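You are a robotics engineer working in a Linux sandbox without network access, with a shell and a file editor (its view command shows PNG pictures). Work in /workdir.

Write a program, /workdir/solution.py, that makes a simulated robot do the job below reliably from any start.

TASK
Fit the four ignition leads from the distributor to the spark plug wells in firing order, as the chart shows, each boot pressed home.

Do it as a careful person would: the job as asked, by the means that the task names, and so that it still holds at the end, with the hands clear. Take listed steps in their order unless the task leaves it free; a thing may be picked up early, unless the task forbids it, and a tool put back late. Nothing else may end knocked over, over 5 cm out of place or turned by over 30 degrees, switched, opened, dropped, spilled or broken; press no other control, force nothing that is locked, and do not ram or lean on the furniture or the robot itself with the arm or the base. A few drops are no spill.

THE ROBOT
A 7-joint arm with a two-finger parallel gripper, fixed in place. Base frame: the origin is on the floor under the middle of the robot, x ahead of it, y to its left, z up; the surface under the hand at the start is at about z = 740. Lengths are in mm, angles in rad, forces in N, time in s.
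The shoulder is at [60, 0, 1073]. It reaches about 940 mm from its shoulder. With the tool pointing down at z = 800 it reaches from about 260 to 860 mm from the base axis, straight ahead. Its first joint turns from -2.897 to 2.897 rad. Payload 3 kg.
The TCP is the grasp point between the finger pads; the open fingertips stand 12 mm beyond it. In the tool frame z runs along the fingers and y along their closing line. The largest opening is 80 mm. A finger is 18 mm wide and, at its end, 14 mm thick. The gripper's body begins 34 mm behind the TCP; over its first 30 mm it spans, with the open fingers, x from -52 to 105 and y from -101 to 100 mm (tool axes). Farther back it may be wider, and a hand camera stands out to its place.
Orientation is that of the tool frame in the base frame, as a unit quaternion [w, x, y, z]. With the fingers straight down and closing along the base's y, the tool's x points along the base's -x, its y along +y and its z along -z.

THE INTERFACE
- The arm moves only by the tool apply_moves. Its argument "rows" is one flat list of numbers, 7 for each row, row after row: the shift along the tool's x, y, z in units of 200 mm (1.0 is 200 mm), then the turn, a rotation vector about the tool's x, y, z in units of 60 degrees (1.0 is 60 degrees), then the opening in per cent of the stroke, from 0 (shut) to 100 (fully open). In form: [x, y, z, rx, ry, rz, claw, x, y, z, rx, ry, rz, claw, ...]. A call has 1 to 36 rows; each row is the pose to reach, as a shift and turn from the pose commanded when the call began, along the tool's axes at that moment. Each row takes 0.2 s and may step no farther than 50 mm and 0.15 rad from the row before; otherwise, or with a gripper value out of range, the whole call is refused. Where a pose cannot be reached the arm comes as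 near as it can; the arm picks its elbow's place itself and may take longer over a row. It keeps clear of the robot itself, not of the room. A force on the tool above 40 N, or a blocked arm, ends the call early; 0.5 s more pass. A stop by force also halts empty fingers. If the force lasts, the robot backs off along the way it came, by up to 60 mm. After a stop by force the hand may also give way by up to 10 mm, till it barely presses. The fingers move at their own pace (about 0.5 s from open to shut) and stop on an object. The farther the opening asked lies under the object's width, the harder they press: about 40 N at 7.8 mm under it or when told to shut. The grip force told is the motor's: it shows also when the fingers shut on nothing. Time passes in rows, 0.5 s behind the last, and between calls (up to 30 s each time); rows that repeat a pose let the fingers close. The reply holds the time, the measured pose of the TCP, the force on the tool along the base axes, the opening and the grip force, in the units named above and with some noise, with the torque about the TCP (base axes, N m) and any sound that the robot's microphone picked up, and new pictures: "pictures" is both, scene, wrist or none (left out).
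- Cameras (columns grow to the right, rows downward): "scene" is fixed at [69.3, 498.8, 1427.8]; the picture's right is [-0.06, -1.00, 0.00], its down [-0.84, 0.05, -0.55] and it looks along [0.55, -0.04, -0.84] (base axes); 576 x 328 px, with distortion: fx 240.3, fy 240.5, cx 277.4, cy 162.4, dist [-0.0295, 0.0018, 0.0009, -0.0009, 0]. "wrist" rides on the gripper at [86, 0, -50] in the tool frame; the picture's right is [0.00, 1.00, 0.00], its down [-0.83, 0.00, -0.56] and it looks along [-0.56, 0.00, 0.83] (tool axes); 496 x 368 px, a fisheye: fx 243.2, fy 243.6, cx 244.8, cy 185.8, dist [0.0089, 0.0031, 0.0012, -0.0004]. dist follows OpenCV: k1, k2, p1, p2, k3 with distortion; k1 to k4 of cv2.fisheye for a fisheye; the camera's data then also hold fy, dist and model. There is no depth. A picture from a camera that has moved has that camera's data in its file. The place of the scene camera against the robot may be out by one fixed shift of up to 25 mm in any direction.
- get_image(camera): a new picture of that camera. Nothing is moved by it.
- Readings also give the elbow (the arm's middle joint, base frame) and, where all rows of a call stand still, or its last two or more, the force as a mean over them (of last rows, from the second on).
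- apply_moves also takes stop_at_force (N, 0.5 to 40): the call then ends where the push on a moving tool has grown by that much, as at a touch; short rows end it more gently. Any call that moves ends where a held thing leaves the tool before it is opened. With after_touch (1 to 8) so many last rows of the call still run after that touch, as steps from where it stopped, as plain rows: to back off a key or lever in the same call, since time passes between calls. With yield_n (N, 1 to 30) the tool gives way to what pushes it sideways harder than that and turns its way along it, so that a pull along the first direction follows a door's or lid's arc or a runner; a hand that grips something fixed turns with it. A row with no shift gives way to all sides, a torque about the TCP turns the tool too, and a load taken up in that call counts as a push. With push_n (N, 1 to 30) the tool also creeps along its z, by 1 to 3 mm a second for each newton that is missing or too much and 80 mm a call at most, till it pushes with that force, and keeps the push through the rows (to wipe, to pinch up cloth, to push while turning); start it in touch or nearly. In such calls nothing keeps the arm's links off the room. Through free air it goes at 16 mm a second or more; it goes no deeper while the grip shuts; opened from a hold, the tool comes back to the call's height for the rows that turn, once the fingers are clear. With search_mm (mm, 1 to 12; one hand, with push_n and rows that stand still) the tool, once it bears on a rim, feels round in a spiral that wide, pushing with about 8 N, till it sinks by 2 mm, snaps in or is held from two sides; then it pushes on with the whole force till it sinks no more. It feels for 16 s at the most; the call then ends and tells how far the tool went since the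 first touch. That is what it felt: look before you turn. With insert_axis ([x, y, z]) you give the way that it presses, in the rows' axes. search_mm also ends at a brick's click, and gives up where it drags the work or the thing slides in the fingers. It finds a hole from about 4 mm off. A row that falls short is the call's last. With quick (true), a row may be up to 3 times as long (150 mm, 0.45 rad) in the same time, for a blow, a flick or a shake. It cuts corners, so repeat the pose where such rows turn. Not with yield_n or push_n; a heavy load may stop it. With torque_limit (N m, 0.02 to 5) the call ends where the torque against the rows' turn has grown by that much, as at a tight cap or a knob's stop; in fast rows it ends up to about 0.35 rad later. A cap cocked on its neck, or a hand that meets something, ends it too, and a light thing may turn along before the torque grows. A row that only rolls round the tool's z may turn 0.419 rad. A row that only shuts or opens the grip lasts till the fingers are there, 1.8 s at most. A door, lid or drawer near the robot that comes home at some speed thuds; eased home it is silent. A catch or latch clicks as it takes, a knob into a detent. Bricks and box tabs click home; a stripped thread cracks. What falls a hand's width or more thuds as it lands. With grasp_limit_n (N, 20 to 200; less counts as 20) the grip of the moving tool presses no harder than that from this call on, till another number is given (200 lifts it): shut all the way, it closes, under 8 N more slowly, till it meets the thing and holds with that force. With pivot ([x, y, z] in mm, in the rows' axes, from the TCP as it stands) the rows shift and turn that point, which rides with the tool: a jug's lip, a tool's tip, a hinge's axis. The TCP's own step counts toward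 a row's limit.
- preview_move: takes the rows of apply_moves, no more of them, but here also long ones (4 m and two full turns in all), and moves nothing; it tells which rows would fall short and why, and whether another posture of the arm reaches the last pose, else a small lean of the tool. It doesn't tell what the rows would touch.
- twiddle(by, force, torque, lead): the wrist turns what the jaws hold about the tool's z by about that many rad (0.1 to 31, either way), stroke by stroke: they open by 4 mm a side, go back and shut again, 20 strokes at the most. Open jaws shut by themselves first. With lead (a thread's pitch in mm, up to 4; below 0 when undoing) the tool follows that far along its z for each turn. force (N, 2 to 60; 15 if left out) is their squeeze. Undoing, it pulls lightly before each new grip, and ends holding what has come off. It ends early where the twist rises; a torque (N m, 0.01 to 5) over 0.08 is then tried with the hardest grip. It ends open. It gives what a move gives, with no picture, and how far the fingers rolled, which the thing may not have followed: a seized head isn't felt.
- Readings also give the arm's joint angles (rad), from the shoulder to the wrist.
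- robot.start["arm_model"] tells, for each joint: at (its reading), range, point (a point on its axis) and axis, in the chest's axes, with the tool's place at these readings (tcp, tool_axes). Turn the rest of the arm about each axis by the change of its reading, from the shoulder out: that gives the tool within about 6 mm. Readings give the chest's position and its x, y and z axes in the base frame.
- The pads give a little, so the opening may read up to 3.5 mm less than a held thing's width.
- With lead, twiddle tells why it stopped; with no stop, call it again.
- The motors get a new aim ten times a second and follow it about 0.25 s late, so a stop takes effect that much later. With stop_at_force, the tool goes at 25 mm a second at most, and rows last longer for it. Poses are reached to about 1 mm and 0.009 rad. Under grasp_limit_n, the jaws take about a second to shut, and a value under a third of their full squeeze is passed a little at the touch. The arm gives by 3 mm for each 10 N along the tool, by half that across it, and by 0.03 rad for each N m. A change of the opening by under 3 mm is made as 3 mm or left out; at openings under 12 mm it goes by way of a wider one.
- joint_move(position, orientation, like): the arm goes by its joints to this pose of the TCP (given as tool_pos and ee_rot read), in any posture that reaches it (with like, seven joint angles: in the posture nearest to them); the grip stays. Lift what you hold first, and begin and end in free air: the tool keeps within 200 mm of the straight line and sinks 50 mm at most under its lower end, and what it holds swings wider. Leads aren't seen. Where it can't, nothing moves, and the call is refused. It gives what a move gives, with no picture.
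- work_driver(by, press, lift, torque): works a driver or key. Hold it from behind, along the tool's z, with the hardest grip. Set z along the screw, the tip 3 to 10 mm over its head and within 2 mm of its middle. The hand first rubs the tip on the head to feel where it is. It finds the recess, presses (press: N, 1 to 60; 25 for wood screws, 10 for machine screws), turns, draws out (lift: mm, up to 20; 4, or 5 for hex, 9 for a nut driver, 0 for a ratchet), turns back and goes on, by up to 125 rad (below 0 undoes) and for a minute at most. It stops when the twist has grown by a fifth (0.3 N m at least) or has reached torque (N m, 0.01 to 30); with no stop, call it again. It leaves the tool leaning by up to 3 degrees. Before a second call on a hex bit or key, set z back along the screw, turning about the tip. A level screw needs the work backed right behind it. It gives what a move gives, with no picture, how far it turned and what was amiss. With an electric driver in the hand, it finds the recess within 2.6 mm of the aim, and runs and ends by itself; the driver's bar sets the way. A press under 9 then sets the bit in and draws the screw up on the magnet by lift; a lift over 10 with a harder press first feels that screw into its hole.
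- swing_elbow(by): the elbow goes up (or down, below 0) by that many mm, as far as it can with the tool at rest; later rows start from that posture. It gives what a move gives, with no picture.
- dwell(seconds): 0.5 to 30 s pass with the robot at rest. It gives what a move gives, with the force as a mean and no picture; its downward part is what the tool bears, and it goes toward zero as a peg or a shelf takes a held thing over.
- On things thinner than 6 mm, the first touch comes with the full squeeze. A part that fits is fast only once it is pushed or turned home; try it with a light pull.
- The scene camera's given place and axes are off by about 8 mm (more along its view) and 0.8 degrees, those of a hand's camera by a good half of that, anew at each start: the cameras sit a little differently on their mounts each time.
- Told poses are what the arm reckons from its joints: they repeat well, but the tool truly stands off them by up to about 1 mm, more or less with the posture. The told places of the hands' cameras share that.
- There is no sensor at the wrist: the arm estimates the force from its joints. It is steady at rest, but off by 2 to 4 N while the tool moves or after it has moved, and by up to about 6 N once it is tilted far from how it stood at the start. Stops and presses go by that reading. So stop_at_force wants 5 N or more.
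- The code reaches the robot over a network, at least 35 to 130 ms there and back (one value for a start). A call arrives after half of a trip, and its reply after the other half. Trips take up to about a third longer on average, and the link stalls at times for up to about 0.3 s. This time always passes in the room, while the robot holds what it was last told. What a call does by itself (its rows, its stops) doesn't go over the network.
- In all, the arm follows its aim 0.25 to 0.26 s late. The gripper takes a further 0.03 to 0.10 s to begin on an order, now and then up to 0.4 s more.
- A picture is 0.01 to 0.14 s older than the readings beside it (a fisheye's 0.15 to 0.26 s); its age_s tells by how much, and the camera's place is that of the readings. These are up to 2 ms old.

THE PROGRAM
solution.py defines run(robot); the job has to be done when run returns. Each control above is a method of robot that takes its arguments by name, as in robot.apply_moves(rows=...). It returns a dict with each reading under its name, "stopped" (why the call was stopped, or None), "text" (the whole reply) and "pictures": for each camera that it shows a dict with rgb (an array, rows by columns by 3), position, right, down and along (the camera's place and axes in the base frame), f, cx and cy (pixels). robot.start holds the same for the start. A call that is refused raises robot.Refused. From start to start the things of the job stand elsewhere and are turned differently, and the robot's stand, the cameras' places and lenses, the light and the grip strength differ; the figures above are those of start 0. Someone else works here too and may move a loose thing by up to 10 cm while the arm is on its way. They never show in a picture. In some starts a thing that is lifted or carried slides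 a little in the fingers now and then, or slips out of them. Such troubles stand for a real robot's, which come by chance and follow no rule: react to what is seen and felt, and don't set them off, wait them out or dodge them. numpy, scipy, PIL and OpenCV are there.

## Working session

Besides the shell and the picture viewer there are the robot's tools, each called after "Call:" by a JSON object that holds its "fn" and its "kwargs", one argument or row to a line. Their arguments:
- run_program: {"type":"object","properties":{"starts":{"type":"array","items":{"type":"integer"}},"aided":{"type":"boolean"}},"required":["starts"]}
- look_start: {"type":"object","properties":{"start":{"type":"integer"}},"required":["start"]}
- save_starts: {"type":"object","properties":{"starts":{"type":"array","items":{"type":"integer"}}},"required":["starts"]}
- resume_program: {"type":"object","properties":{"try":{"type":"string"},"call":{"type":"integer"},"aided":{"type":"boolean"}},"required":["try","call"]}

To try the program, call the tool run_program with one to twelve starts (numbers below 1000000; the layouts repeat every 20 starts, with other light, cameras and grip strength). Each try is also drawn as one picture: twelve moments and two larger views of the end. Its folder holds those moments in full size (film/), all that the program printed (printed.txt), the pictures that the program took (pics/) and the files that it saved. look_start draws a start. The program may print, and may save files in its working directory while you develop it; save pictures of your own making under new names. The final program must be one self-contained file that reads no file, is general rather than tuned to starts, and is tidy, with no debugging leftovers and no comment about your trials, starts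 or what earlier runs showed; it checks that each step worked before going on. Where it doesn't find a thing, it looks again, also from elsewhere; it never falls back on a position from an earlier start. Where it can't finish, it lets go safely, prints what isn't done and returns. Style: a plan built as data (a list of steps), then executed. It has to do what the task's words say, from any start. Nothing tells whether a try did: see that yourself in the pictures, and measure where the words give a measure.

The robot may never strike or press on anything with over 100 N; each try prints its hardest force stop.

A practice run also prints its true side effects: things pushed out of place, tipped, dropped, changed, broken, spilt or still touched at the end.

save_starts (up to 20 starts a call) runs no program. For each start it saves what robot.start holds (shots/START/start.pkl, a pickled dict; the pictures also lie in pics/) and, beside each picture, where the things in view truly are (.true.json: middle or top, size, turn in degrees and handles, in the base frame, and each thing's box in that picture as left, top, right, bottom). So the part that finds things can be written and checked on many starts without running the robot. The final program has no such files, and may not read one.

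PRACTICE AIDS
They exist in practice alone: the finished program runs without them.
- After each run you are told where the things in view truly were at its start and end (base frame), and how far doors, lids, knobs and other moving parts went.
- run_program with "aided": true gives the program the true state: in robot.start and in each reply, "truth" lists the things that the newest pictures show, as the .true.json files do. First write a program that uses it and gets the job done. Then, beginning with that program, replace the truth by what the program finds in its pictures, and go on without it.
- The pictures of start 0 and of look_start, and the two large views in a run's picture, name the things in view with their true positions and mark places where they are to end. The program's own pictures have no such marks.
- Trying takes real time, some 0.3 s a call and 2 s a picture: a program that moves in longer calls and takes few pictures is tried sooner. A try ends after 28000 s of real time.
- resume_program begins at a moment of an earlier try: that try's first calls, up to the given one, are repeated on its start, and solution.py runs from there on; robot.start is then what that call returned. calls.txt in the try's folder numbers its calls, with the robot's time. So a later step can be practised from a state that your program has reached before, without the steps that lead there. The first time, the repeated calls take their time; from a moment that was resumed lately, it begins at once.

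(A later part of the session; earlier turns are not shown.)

```bash
cd /workdir && wc -l src/*.py solution.py && cat src/i_job.py
```

```text
   124 src/a_head.py
   132 src/b_view.py
   187 src/c_engine.py
   390 src/d_leads.py
   143 src/e_room.py
   216 src/f_arm.py
   472 src/g_plan.py
    63 src/g_touch.py
   240 src/h1_hand.py
   178 src/h2_scout.py
   205 src/i_job.py
  2314 solution.py
  4664 total


# ---------------------------------------------------------------- the job

ATTEMPTS = 16


class Job:
    def __init__(self, robot):
        self.arm, self.room = Arm(robot), Room()
        self.hand = Hand(self.arm, self.room)
        self.scout, self.planner = Scout(self.hand), self.hand.planner
        self.put_down = None  # how to be rid of what is held, should its step fail
        self.setbacks = (Trouble, robot.Refused, ValueError, LookupError)  # the last two: a search came up empty

    def fetch(self, number):
        """Lift a loose lead by its plug boot in a hold for this well; one that lies badly is laid out first."""
        room, hand, planner = self.room, self.hand, self.planner
        self.put_down = hand.lay_down
        for choosy in (True, True, False):
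            views = self.scout.survey_table()
            holds = {lead: {} if choosy and not lead.is_relaxed else planner.well_holds(number, lead)
                     for lead in room.loose}
            moves = {lead: move for lead in room.loose for move in planner.liftings(lead, holds[lead])[:1]}
            note("  choices", [(round(move.cost), round(room.burial(lead))) for lead, move in moves.items()])  # DEV
            if not moves:
                raise Trouble("no lead can be taken")
            lead = min(moves, key=lambda one: moves[one].cost + room.burial(one) - 45 * one.huddling)
            self.scout.study(lead, moves[lead].path[0][0], views)
            move = hand.take(planner.liftings(lead, holds[lead]), loose=True)
            room.loose.remove(lead)
            hand.carry(move.path[1:])
            place, axes = move.path[0]
            if move.held in holds[lead]:
                hand.hoist()
                return lead, axes @ hand_side(move.held.axis)
            self.arm.photo("scene"); note_hang(self.arm)  # DEV
            hand.lay_down(sweep=65 * np.sign((lead.line.mean(0) - place) @ axes[:, 1]) * (move.held.kind is CABLE))
        raise Trouble("no lead comes to lie well")

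    def bring_lead(self, number):
        """Put a loose lead's plug boot into its well, with the other boot standing on the cover beside it."""
        hand, seat = self.hand, self.room.seats[number, PLUG]
        lead, up = self.fetch(number)
        move = hand.begin(self.planner.deliveries(number, [hand.held], lead, up))
        note("  landing", self.room.engine.local(move.landing))  # DEV
        self.room.missed.append(move.path[-1])
        hand.carry(move.path[:-1])
        self.room.missed.pop()
        hand.find_mouth(seat)
        self.room.fitted[number] = Lead({PIN: standing_at(PIN, move.landing)})
        self.finish(number, PLUG, move)

    def move_free_end(self, number, kind):
        """Do the best that can be done for the free boot of a lead whose other boot is seated."""
        lead, seats = self.room.fitted[number], self.room.seats
        boot, anchor = lead.boots.get(kind), lead.boots[other_kind(kind)]
        hopeful = boot and lead.grasps[kind] < 3 + lead.grasps[CABLE]
        transfers = self.planner.transfers(lead, boot, seats[number, kind], anchor) if hopeful else []
        awkward = least_cost(transfers) > 90 and lead.grasps[CABLE] < 3
        rightings = self.planner.rightings(lead, anchor, seats[number, PLUG]) if awkward else []
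        note("  NB costs", least_cost(transfers), least_cost(rightings))  # DEV
        if least_cost(rightings) + 40 < min(least_cost(transfers), 260):
            self.stand_up(lead, kind, rightings)
        elif least_cost(transfers) < 220:
            self.transfer(number, kind, transfers)
        else:
            self.take_out(number, anchor)

    def carry_over(self, lead, moves):
        """Take a part of a half-fitted lead and carry it till just before the end of one of these moves."""
        lead.grasps[moves[0].held.kind] += 1
        move = self.hand.take(moves)
        self.put_down = partial(self.hand.put_back, move)
        self.hand.carry(move.path[1:-1], stop_at_force=TUG_FORCE)
        self.arm.photo("scene")  # DEV
        return move

    def transfer(self, number, kind, moves):
        move = self.carry_over(self.room.fitted[number], moves)
        self.hand.find_mouth(self.room.seats[number, kind])
        self.finish(number, kind, move)

    def stand_up(self, lead, kind, moves):
        move = self.carry_over(lead, moves)
        self.hand.set_down(move.path[-1])
        lead.boots[kind] = standing_at(kind, move.landing)
        lead.line = arch(*lead.boots.values())
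        self.arm.photo(); self.arm.photo("scene")  # DEV
        self.put_down = None
        self.hand.let_go()

    def take_out(self, number, anchor):
        """Pull a lead whose free end can't be got at out of its seat, and lay it out on the table anew."""
        hand = self.hand
        self.put_down = None
        move = hand.take(self.planner.pickups(self.room.fitted[number], anchor, standing_holds(anchor.kind)))
        place, axes = move.path[0]
        self.arm.travel([(place + (anchor.kind.tip_length + 5) * UP, axes)], step=3)
        del self.room.fitted[number]
        self.put_down = hand.lay_down
        hand.lay_down()

    def press_again(self, number):
        """Press a lead's boots that stand in their seats but are not home. One that won't go is put in afresh."""
        room, lead = self.room, self.room.fitted[number]
        for kind, boot in lead.boots.items():
            if room.is_entered(number, kind) and not room.is_home(number, kind):
                lead.presses[kind] += 1
                if lead.presses[kind] % 5:
                    move = self.hand.take(self.planner.pressings(lead, boot, room.seats[number, kind]))
                    self.finish(number, kind, move)
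                elif room.is_entered(number, other_kind(kind)):
                    return self.move_free_end(number, kind)
                else:
                    return self.take_out(number, boot)

    def finish(self, number, kind, move):
        """Press the held boot, which has entered its seat, home and let it go."""
        lead, seat = self.room.fitted[number], self.room.seats[number, kind]
        self.put_down = None
        if not self.room.is_entered(number, kind):
            lead.line = arch(seat, lead.boots[other_kind(kind)])
        lead.boots[kind] = seat.raised(HOME_WITHIN)
        if self.hand.press_home(seat, move.held):
            lead.boots[kind] = seat
            self.room.missed.clear()
        self.hand.let_go()

    def seat_boot(self, number, kind):
        """See to it that one boot of the lead with this number is home."""
        room = self.room
        if number in room.fitted or self.arm.heard["pop"] > self.scout.pops:
            self.scout.watch_leads()
        if number not in room.fitted:
            self.bring_lead(number)
        elif room.is_entered(number, kind) or not room.is_home(number, other_kind(kind)):
            self.press_again(number)
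        else:
            self.move_free_end(number, kind)
        if not room.is_home(number, kind):
            raise Trouble("the boot is not home yet")

    def check_boots(self):
        self.scout.watch_leads()
        for key in self.room.seats:
            if not self.room.is_home(*key):
                self.seat_boot(*key)
                raise Trouble("a boot had come loose")

    def stand_clear(self):
        shoulder = self.arm.kinematics.shoulder
        bearing = azimuth_of(self.room.engine.origin - shoulder)
        self.hand.reach((at_height(shoulder + 380 * level(bearing), self.room.table + HIGH + 60), lean(bearing, 0)))

    def recover(self):
        """Put down what is held and get the fingers clear."""
        for _ in range(3):
            with suppress(*self.setbacks):
                if self.arm.holding and self.put_down:
                    self.put_down()
                break
        with suppress(*self.setbacks):
            if self.hand.engaged:
                self.hand.let_go()

    def attempt(self, step):
        """Carry out a step, again and a little differently where it goes wrong; True if it worked."""
        for count in range(ATTEMPTS):
            self.hand.repeating = count > 0
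            TAG[0] = step.goal; note("STEP", step.goal, count, self.arm.reading["t"])  # DEV
            try:
                step.action(*step.arguments)
                return True
            except self.setbacks as trouble:
                print(f"{step.goal}: {trouble}")
                note("  TROUBLE", trouble); self.arm.photo(); self.arm.photo("scene")  # DEV
                self.recover()
        return False


@dataclass
class Step:
    goal: str
    action: Callable
    arguments: tuple = ()


def make_plan(job):
    plan = [Step("find the engine", job.scout.find_engine),
            Step("measure the wells and towers", job.scout.measure_engine),
            Step("read the chart", job.scout.read_wiring)]
    for number, ordinal in enumerate(("first", "second", "third", "fourth")):
        plan += [Step(f"seat the {ordinal} lead's {kind.name}", job.seat_boot, (number, kind)) for kind in (PLUG, PIN)]
    return plan + [Step("check all boots", job.check_boots), Step("stand clear", job.stand_clear)]


def run(robot):
    job = Job(robot)
    plan = make_plan(job)
    for index, step in enumerate(plan):
        if not job.attempt(step):
            print("Not done:", "; ".join(left.goal for left in plan[index:]))
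            return
    print("All four leads are fitted.")
```

```bash
cd /workdir && cat src/f_arm.py src/h1_hand.py
```

```text
# ---------------------------------------------------------------- the arm

STANCES = np.array([(0, 0)] + [(side * swivel, -side * roll) for swivel, roll in (
    (1.2, 0.8), (1.15, 2.3), (0.6, 0.4), (0.3, 1.8), (1.7, 1.0), (2.1, 1.2)) for side in (1, -1)])  # joints 3 and 5


class Kinematics:
    """The arm's joints, for sorting out many poses at once."""

    def __init__(self, start):
        model, chest = start["arm_model"], np.array(start["chest position"])
        self.home = np.array(model["at"])
        self.low, self.high = np.array(model["range"]).T
        self.points, self.axes = np.array(model["point"]) + chest, unit(model["axis"])
        self.tcp, self.tool_axes = np.array(model["tcp"]) + chest, np.array(model["tool_axes"]).T
        self.shoulder = self.points[0]
        self.mast = np.array([-157, 150 * np.sign(start["pictures"]["scene"]["position"][1])])

    def forward(self, joints):
        rotation, shift = np.tile(np.eye(3), (len(joints), 1, 1)), np.zeros((len(joints), 3))
        points, axes = [], []
        for point, axis, angle in zip(self.points, self.axes, (joints - self.home).T[..., None, None]):
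            points.append(rotation @ point + shift)
            axes.append(rotation @ axis)
            skew = np.cross(np.eye(3), axis)
            rotation = rotation @ (np.eye(3) + np.sin(angle) * skew + (1 - np.cos(angle)) * (skew @ skew))
            shift = points[-1] - rotation @ point
        return rotation @ self.tcp + shift, rotation @ self.tool_axes, np.stack(points, 1), np.stack(axes, 1)

    def solve(self, places, axes, joints, rounds=30):
        """The joint angles for these poses that lie nearest to the given ones, and what error is left."""
        for _ in range(rounds):
            tcp, tool_axes, points, hinges = self.forward(joints)
            twist = np.cross(tool_axes, axes, axis=-2).sum(2) / 2
            cosine = (np.sum(tool_axes * axes, (1, 2)) - 1) / 2
            error = np.hstack([(places - tcp) / 300, unit(twist) * np.arctan2(norm(twist), cosine)[:, None]])
            lever = np.concatenate([np.cross(hinges, tcp[:, None] - points) / 300, hinges], 2)
            step = lever @ np.linalg.solve(lever.transpose(0, 2, 1) @ lever + 1e-3 * np.eye(6), error[..., None])
            joints = np.clip(joints + step[..., 0] / np.maximum(1, np.abs(step).max(1) / 0.4), self.low, self.high)
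        return joints, norm(error)

    def ease(self, joints, error):
        """How far postures are from the joints' ends, a straight wrist or arm, a low elbow and the camera's mast."""
        to_ends = np.minimum(joints - self.low, self.high - joints).min(1)
        elbow = self.forward(joints)[2][:, 3]
        room = np.min([to_ends, np.abs(joints[:, 5]), joints[:, 3] - 0.55, (elbow[:, 2] - self.shoulder[2] + 40) / 250,
                       (norm(elbow[:, :2] - self.mast) - 110) / 200], 0)
        return np.where(error < 0.01, np.minimum(room, 0.5), -1)

    def trail(self, places, axes, joints):
        """The least ease on each path (a row of poses) when it is begun in these postures."""
        ease = 1
        for knot in range(places.shape[1]):
            joints, error = self.solve(places[:, knot], axes[:, knot], joints, rounds=3)
            ease = np.minimum(ease, self.ease(joints, error))
        return ease

    def postures(self, places, axes, stances=STANCES):
        """For each path, the best posture to begin it in and its least ease on the way."""
        count = len(stances)
        swivel, roll = np.tile(stances, (len(places), 1)).T
        places, axes = np.repeat(places, count, 0), np.repeat(axes, count, 0)
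        seeds = np.tile([0, 0, 0, 2.1, 0, 0.9, 0], (len(places), 1))
        seeds[:, 0], seeds[:, 1] = azimuth_of(places[:, 0] - self.shoulder) - swivel, 0.2 + 0.5 * np.abs(swivel)
        seeds[:, 2], seeds[:, 4] = swivel, roll
        left = self.forward(seeds)[1].transpose(0, 2, 1) @ axes[:, 0]
        middle = (self.low[6] + self.high[6]) / 2
        seeds[:, 6] = middle + wrap(np.arctan2(left[:, 1, 0] - left[:, 0, 1], left[:, 0, 0] + left[:, 1, 1]) - middle)
        first, _ = self.solve(places[:, 0], axes[:, 0], np.clip(seeds, self.low, self.high))
        ease = self.trail(places, axes, first)
        best = (np.minimum(ease, 0.35) - 0.04 * np.abs(swivel) - 0.02 * np.abs(roll)).reshape(-1, count).argmax(1)
        best += np.arange(0, len(ease), count)
        return first[best], ease[best]

    def upright(self, joints):
        """The postures near these with the upper arm upright and the hand high: between them the way is always open."""
        bearing, _, _, heading = self.polar(*self.forward(joints)[:2]).T[:4]
        postures = np.tile([0, 0.02, 0, 1.45, 0, 1.67, 0], (len(joints), 1))
        postures[:, 0], postures[:, 2], postures[:, 6] = joints[:, 0], bearing - joints[:, 0], -heading
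        return np.clip(postures, self.low + 0.1, self.high - 0.1)

    def stops(self, start, goal):
        """Postures on the straight way between two, so close that the tool's path neither dips nor bulges much."""
        places = self.forward(np.linspace(start, goal, 13))[0]
        dip = places[[0, -1], 2].min() - places[:, 2].min()
        bulge = norm(places - np.linspace(places[0], places[-1], 13)).max()
        if dip < 25 and bulge < 120 and np.abs((goal - start) * [1, 1, 1, 1, 0.7, 1, 0.35]).max() < 1.2:
            return [goal]
        return self.stops(start, (start + goal) / 2) + self.stops((start + goal) / 2, goal)

    def polar(self, places, axes):
        """Poses as bearing, reach and height round the shoulder, heading off the bearing, and tilt."""
        offset = places - self.shoulder
        bearing = azimuth_of(offset)
        heading = azimuth_of(-(turn(swing(axes[..., 2], -UP)) @ axes)[..., 0])
        tilt = rotvec_of(lean(heading, 0).transpose(0, 2, 1) @ axes)
        return np.column_stack([bearing, norm(offset[:, :2]), places[:, 2],
                                wrap(heading - bearing - np.pi / 4) + np.pi / 4, tilt])

    def arc(self, start, goal, shares):
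        """Poses at these shares of a way that goes round the shoulder and keeps the wrist within its turn."""
        first, last = self.polar(*unzipped([start, goal]))
        way = first + np.outer(shares, last - first)
        places = self.shoulder * [1, 1, 0] + way[:, 1:2] * level(way[:, 0]) + way[:, 2:3] * UP
        return list(zip(places, lean(way[:, 0] + way[:, 3], 0) @ turn(way[:, 4:])))


class Arm:
    """The robot's controls. A pose is a pair: the TCP's place and the tool's axes as columns."""

    def __init__(self, robot):
        self.robot, self.reading = robot, robot.start
        self.kinematics = Kinematics(robot.start)
        self.opening = 80.0
        self.mount, self.gains = np.zeros(7), np.ones(3)  # corrections for the wrist camera
        self.heard = Counter()  # how many boots have snapped home and popped out so far

    @property
    def pose(self):
        w, x, y, z = self.reading["ee_rot"]
        return np.array(self.reading["tool_pos"], float), Rotation.from_quat([x, y, z, w]).as_matrix()

    @property
    def force(self):
        return np.array(self.reading.get("mean force", self.reading["contact_force"]), float)

    @property
    def joints(self):
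        return np.array(self.reading["joint angles"], float)

    @property
    def width(self):
        return self.reading["gripper_width"]

    @property
    def holding(self):
        return self.opening == 0 and self.width > 2

    def listen(self, reply):
        self.heard.update(sound for sound in ("snap", "pop") if sound in reply["text"])
        return reply

    def offsets(self, path):
        """The shifts and turns, along the tool's axes, from the present pose to those of a path."""
        place, axes = self.pose
        offsets = [np.zeros(6)]
        for goal, goal_axes in path:
            short = rotvec_of(axes.T @ goal_axes)
            rotvec = min((short, short - 2 * np.pi * unit(short)), key=lambda r: norm(r - offsets[-1][3:]))
            offsets.append(np.concatenate([(goal - place) @ axes, rotvec]))
        return np.array(offsets)

    def rows(self, offsets):
        scaled = np.column_stack([offsets / np.repeat([200, np.pi / 3], 3), np.full(len(offsets), self.opening / 0.8)])
        return scaled.ravel().tolist()

    def can_follow(self, path):
        offsets = self.offsets(path)[1:]
        offsets = offsets[np.unique(np.linspace(0, len(offsets) - 1, 36).round().astype(int))]
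        try:
            reply = self.robot.preview_move(rows=self.rows(offsets))
        except self.robot.Refused:
            note("preview refused")  # DEV
            return False
        if "would fall short" in reply: note("preview", reply["text"][:200])  # DEV
        return "would fall short" not in reply

    def follow(self, path, step=40.0, swivel=0.13, rest=0, **options):
        """Go through these poses by at most step and swivel in a row; False if a touch ended it."""
        while True:
            knots, rows, owners = self.offsets(path), [], []
            for index, (start, goal) in enumerate(zip(knots, knots[1:])):
                change = goal - start
                count = int(np.ceil(max(norm(change[:3]) / step, norm(change[3:]) / swivel, 1)))
                rows += list(np.linspace(start, goal, count + 1)[1:])
                owners += [index] * count
            room = 36 - rest
            rows = np.array(rows[:room] + rows[:room][-1:] * rest)
            self.reading = self.listen(self.robot.apply_moves(rows=self.rows(rows), **options))
            note_move(self, path)  # DEV
            if self.reading["stopped"]:
                return False
            if len(owners) <= room:
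                return True
            path = path[owners[room]:]

    def travel(self, path, **options):
        """Follow a path through free air to its end."""
        if not self.follow(path, **options):
            raise Trouble(f"the arm was stopped: {self.reading['stopped']}")
        if norm(self.pose[0] - path[-1][0]) > 25:
            raise Trouble("the arm fell short")

    def swing_to(self, pose, joints):
        """Go by the joints to a pose, in this posture."""
        x, y, z, w = Rotation.from_matrix(pose[1]).as_quat().tolist()
        reply = self.robot.joint_move(position=pose[0].tolist(), orientation=[w, x, y, z], like=joints.tolist())
        self.reading = self.listen(reply)
        note_move(self, [pose])  # DEV
        if self.reading["stopped"]:
            raise Trouble(f"the arm was stopped: {self.reading['stopped']}")

    def set_jaws(self, opening):
        self.opening = opening
        self.follow([self.pose], rest=2)

    def photo(self, camera="wrist"):
        reply = self.listen(self.robot.get_image(camera=camera))
        picture = reply["pictures"][camera]
        note_picture(self, camera, picture, reply)  # DEV
        if camera == "scene":
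            return View(picture)
        picture = dict(picture, rgb=(picture["rgb"] * self.gains).astype(np.float32))
        return View(picture, self.pose, hand_outline(self.pose, self.width)).remount(self.mount)



# ---------------------------------------------------------------- handling

PRESSES = ((28, 1.5 * DEG), (30, 3 * DEG), (32, 2 * DEG), (32, 4.5 * DEG), (34, 3 * DEG))  # force, rocking
TUG_FORCE = 25.0  # the most that the hand pulls on fitted cables
ARM_GIVE = 0.2  # mm for each newton


class Hand:
    """Carries out planned moves, and feels boots into their seats."""

    def __init__(self, arm, room):
        self.arm, self.room, self.planner = arm, room, Planner(arm, room)
        self.held = held_boot(PLUG, np.pi / 2, 0)  # the boot last taken, in the tool frame
        self.random = np.random.default_rng(0)
        self.repeating = False
        self.engaged = False  # whether the fingers are down at a boot

    def variation(self, count):
        """Random numbers by which a repeated attempt differs from the first."""
        return self.random.normal(size=count) * self.repeating

    def reach(self, pose, joints=None):
        """Go through free air to a pose, in this posture or else in the easiest one."""
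        arm = self.arm
        if joints is None:
            joints = arm.kinematics.postures(*stacked([[pose]]))[0][0]
        for skip in (0, 1, 0, 2):
            route = [arm.joints] + self.planner.routes(joints)[skip]
            stops = np.concatenate([arm.kinematics.stops(start, goal) for start, goal in zip(route, route[1:])])
            poses = list(zip(*arm.kinematics.forward(stops)[:2]))[:-1] + [pose]
            with suppress(arm.robot.Refused):
                for stop, posture in zip(poses, stops):
                    arm.swing_to(stop, posture)
                return
            note("   refused", posture)  # DEV
            self.draw_in()
        path = self.planner.through(arm.pose, (no_lower(pose[0], arm.pose[0][2]), pose[1]), pose)
        if not self.is_open(path):
            raise Trouble("the arm found no way")
        arm.travel(path, step=20)

    def draw_in(self):
        """Draw the hand in toward the robot and raise the elbow: from there most ways are open."""
        arm, shoulder = self.arm, self.arm.kinematics.shoulder
        place, axes = self.planner.aloft(arm.pose)
        height = self.room.table + (LANE if arm.holding else HIGH + 40)
        near = at_height(shoulder + 470 * level(azimuth_of(place - shoulder)), height)
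        arm.follow(self.planner.through(arm.pose, (no_lower(place, arm.pose[0][2]), axes), (near, axes)), step=25)
        with suppress(arm.robot.Refused):
            arm.reading = arm.listen(arm.robot.swing_elbow(by=300))

    def begin(self, moves):
        """Go to the start of the best of these moves that the arm can go through, and give that move."""
        costs = np.array([move.cost for move in moves]) + 4 * self.variation(len(moves))
        for _ in moves[:6]:
            move = moves[costs.argmin()]
            note_plan(self, move)  # DEV
            self.reach(move.poses[0], move.joints)
            if self.arm.can_follow(move.poses):
                return move
            costs += [np.inf if other is move else 20 * (norm(other.joints - move.joints) < 0.6) for other in moves]
        raise Trouble("the arm has no way to do it")

    def take(self, moves, loose=False):
        """Begin one of these moves and close the fingers on its boot; gives that move."""
        arm = self.arm
        arm.set_jaws(36)
        move = self.begin(moves)
        grasp = move.path[0]
        boot = move.held.out_of(grasp)
        self.held, self.engaged = move.held, True
        if len(move.way_in) > 1:
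            arm.travel(move.way_in[:-1], step=20, swivel=0.1)
            arm.follow(move.way_in[-1:], step=5, rest=1, stop_at_force=12)
        if loose and boot.kind is not CABLE:
            match = Sight([arm.photo()], self.room.engine).boot_match(boot.kind, boot.row[None])[0]
            note("   ready", match)  # DEV
            if match < 0.3:
                raise Trouble(f"the {boot.kind.name} is no longer where it was")
        self.room.missed.append(grasp)
        arm.set_jaws(move.opening)
        arm.follow([grasp], step=4, stop_at_force=12)
        arm.photo()  # DEV
        if norm(arm.pose[0] - grasp[0]) > 5:
            raise Trouble("something is in the fingers' way")
        arm.set_jaws(0)
        if not boot.kind.radius - 1 < arm.width < 2 * boot.kind.radius + 1.5:
            arm.set_jaws(move.opening)
            raise Trouble(f"the fingers did not close on the {boot.kind.name} alone")
        self.held = boot.into(arm.pose)
        self.held.shoulder[1], self.held.axis = 0, unit(self.held.axis * [1, 0, 1])
        return move

    def carry(self, path, **options):
        self.arm.travel(path, step=20, swivel=0.1, rest=2, **options)
        if not self.arm.holding:
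            raise Trouble("the lead slipped out of the fingers")

    def dab(self, seat, axes, aside=0):
        """Lower the held boot's tip into a seat's mouth, or so far beside it; False if it meets something."""
        arm = self.arm
        home, axes = aligned(axes, self.held, seat)
        rim = home + seat.kind.tip_length * UP + aside * axes[:, 1]
        rise = max(seat.shoulder[2] + (12 if aside else 3.5) - self.held.out_of(arm.pose).tip[2], 0)
        above = arm.pose[0] + rise * UP
        path = [(above, arm.pose[1]), (no_lower(rim + 3.5 * UP, above[2]), axes), (rim - DAB_DEPTH * UP, axes)]
        free = arm.follow(path, step=2, swivel=0.04, stop_at_force=10)
        if not arm.holding:
            raise Trouble("the lead slipped out of the fingers")
        return free

    def feels_walls(self):
        """Whether the held boot's tip meets something close by on both sides, as it does in a seat's mouth."""
        arm, (place, axes) = self.arm, self.arm.pose
        for side in (1, -1):
            free = arm.follow([(place + 6 * side * axes[:, 1], axes)], step=0.8, stop_at_force=7)
            gap = side * (arm.pose[0] - place) @ axes[:, 1]
            note("  wall", not free, (arm.pose[0] - place) @ axes, arm.force @ axes)  # DEV
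            arm.follow([(place, axes)], step=2)
            if free or gap > 3.2:
                return False
        return True

    def find_mouth(self, seat):
        """Dab where the seat's mouth most likely is, and learn from each touch, till the tip sinks in.

        Now and then a dab beside the mouth tells whether the boot has slid along the fingers.
        """
        arm, hunch, axes = self.arm, Hunch(self.held, seat), self.arm.pose[1]
        arm.photo(); note_truth("held", self.held.out_of(arm.pose))  # DEV
        for count in range(24):
            aside = seat.kind.tip_radius + 3.5 if count % 10 == 2 else 0
            free = self.dab(seat, axes, aside)
            note("  try", (hunch.held.out_of(arm.pose).tip - seat.shoulder) @ np.array([np.cross(axes[:, 1], UP), axes[:, 1], UP]).T)  # DEV
            depth = seat.shoulder[2] - self.held.out_of(arm.pose).tip[2]
            if not aside and depth > ROUNDING + (0.6 if count > 2 else 1.5) and self.feels_walls():
                return
            hunch.learn(arm.pose, touched=not free)
            self.held = hunch.best()
        raise Trouble("the boot found no way in")

    def press(self, seat, axes, force, wobble):
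        """Press the held boot down, rocking it by this angle so that it doesn't jam; gives the height left."""
        arm = self.arm
        home, axes = aligned(axes, self.held, seat)
        pivot, phases = seat.at(0.3 * seat.kind.tip_length), np.arange(34)[:, None] * 60 * DEG
        rocks = turn(wobble * (np.sin(phases) * axes[:, 1] + np.cos(phases) * np.cross(axes[:, 1], UP) / 2))
        rises = np.linspace(arm.pose[0][2] - home[2] - 2, -10, len(rocks))[:, None]
        places = pivot + np.einsum("nij,nj->ni", rocks, home + np.maximum(rises, 0) * UP - pivot)
        free = self.room.body_gap(places, rocks @ axes) > 1.5
        give = 2 * axes[2, 2] * axes[:, 2] * [1, 1, 0]  # the arm gives most along the tool
        places += np.minimum(rises, 0) * UP - give
        if free.any():
            arm.follow(list(zip(places[free], rocks[free] @ axes)), step=10, stop_at_force=force)
        note("  press", self.held.out_of(arm.pose).shoulder - seat.shoulder, arm.heard["snap"], arm.force)  # DEV
        return arm.pose[0][2] - home[2]

    def press_home(self, seat, hold):
        """Press an entered boot till it snaps; True if it does. One that jams is let loose to right itself."""
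        arm, snaps, axes = self.arm, self.arm.heard["snap"], self.arm.pose[1]
        for count, (force, wobble) in enumerate(PRESSES):
            had_snapped = arm.heard["snap"] > snaps
            left = self.press(seat, axes, force, wobble)
            if arm.force[2] > 8:
                arm.follow([(arm.pose[0] + ARM_GIVE * arm.force, arm.pose[1])])
            if arm.heard["snap"] == snaps and (count or left < -2):
                arm.set_jaws(2 * seat.kind.radius + 5)
                self.held, standing = hold, seat.raised(np.clip(left, 5, seat.kind.tip_length))
                arm.follow([aligned(axes, hold, standing)], step=3, swivel=0.05, stop_at_force=10)
                arm.set_jaws(0)
            if had_snapped or (arm.heard["snap"] > snaps and left < 1.2) or not arm.holding:
                break
        return arm.heard["snap"] > snaps

    def is_open(self, path):
        """Whether the arm can follow this path without the hand's body meeting anything solid."""
        return self.room.body_gap(*unzipped(path)).min() > 2 and self.arm.can_follow(path)

    def ways_up(self, shift):
        """Ways out of the cables for the open hand that begin with this shift, the steepest first."""
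        planner, (place, axes) = self.planner, self.arm.pose
        for share, rise in ((1, 130), (1, 50), (1, 0), (0.6, 0), (0, 0)):
            start = place + share * shift
            yield planner.through((start, axes), (start + rise * UP, axes), planner.aloft((start, axes)))
        inward = unit(self.arm.kinematics.shoulder - place)
        for length, way in product((150, 60), unit([UP - axes[:, 2], UP, inward - axes[:, 2], UP + inward])):
            yield [(place + length * way, axes)]

    def let_go(self):
        """Open the fingers and rise clear of the cables. If one holds the hand, go back and try beside."""
        arm = self.arm
        arm.set_jaws(max(arm.opening, 2 * self.held.kind.radius + 8))
        place, axes = arm.pose
        start = place + SHORT_APPROACH * axes @ way_out(self.held)
        asides = np.array([(0, 0, 0), (0, 0, -70), (0, 120, -12), (0, -120, -12), (-90, 0, 0)]) @ axes.T
        for force, aside in product((10, TUG_FORCE), asides):
            path = next(filter(self.is_open, self.ways_up(start + aside - arm.pose[0])), None)
            if not path or arm.follow(path, step=10, swivel=0.1, stop_at_force=force):
                break
            note("  NB snag", arm.force)  # DEV
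            passed = np.argmin([norm(pose[0] - arm.pose[0]) for pose in path])
            arm.follow(path[:passed][:1:-1] + [(start + 25 * UP, axes)], step=10, swivel=0.1, stop_at_force=TUG_FORCE)
        self.engaged = False

    def set_down(self, pose):
        """Lower the held boot to this pose, or till just before it touches."""
        if not self.arm.follow([pose], step=4, stop_at_force=8):
            self.arm.follow([(self.arm.pose[0] + 4 * UP, self.arm.pose[1])])

    def hoist(self):
        """Lift the held lead clear of everything."""
        arm, planner, table, shoulder = self.arm, self.planner, self.room.table, self.arm.kinematics.shoulder
        place, axes = arm.pose
        if place[2] < table + HIGH - 10:
            path = planner.through(arm.pose, (no_lower(place, table + 200), axes), planner.aloft(arm.pose))
            arm.follow(path, step=20, swivel=0.1)
        if arm.pose[0][2] < table + HIGH - 30:
            self.reach(planner.aloft(arm.pose))
        place, axes = arm.pose
        near = place - excess(norm((place - shoulder)[:2]), 560) * level(azimuth_of(place - shoulder))
        paths = [planner.through(arm.pose, (at_height(near, table + height), axes)) for height in (LANE, LANE - 90)]
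        self.carry(next(filter(arm.can_follow, paths), [arm.pose]))

    def lay_down(self, sweep=0):
        """Lay the held lead on a free part of the table."""
        self.hoist()
        move = self.begin(self.planner.layings(self.held, self.arm.pose[0], sweep))
        self.carry(move.path[:-1])
        self.set_down(move.path[-1])
        self.room.missed = [pose for pose in self.room.missed if pose[0][2] > self.room.table + COVER_HEIGHT]
        self.let_go()

    def put_back(self, move):
        """Take the held boot back along a move to where it was picked up."""
        place, axes = self.arm.pose
        passed = 1 + np.argmin([norm(pose[0] - place) for pose in move.path[1:-1]])
        self.carry([(place + 15 * UP, axes)] + move.path[passed:0:-1])
        self.set_down(move.path[0])
```

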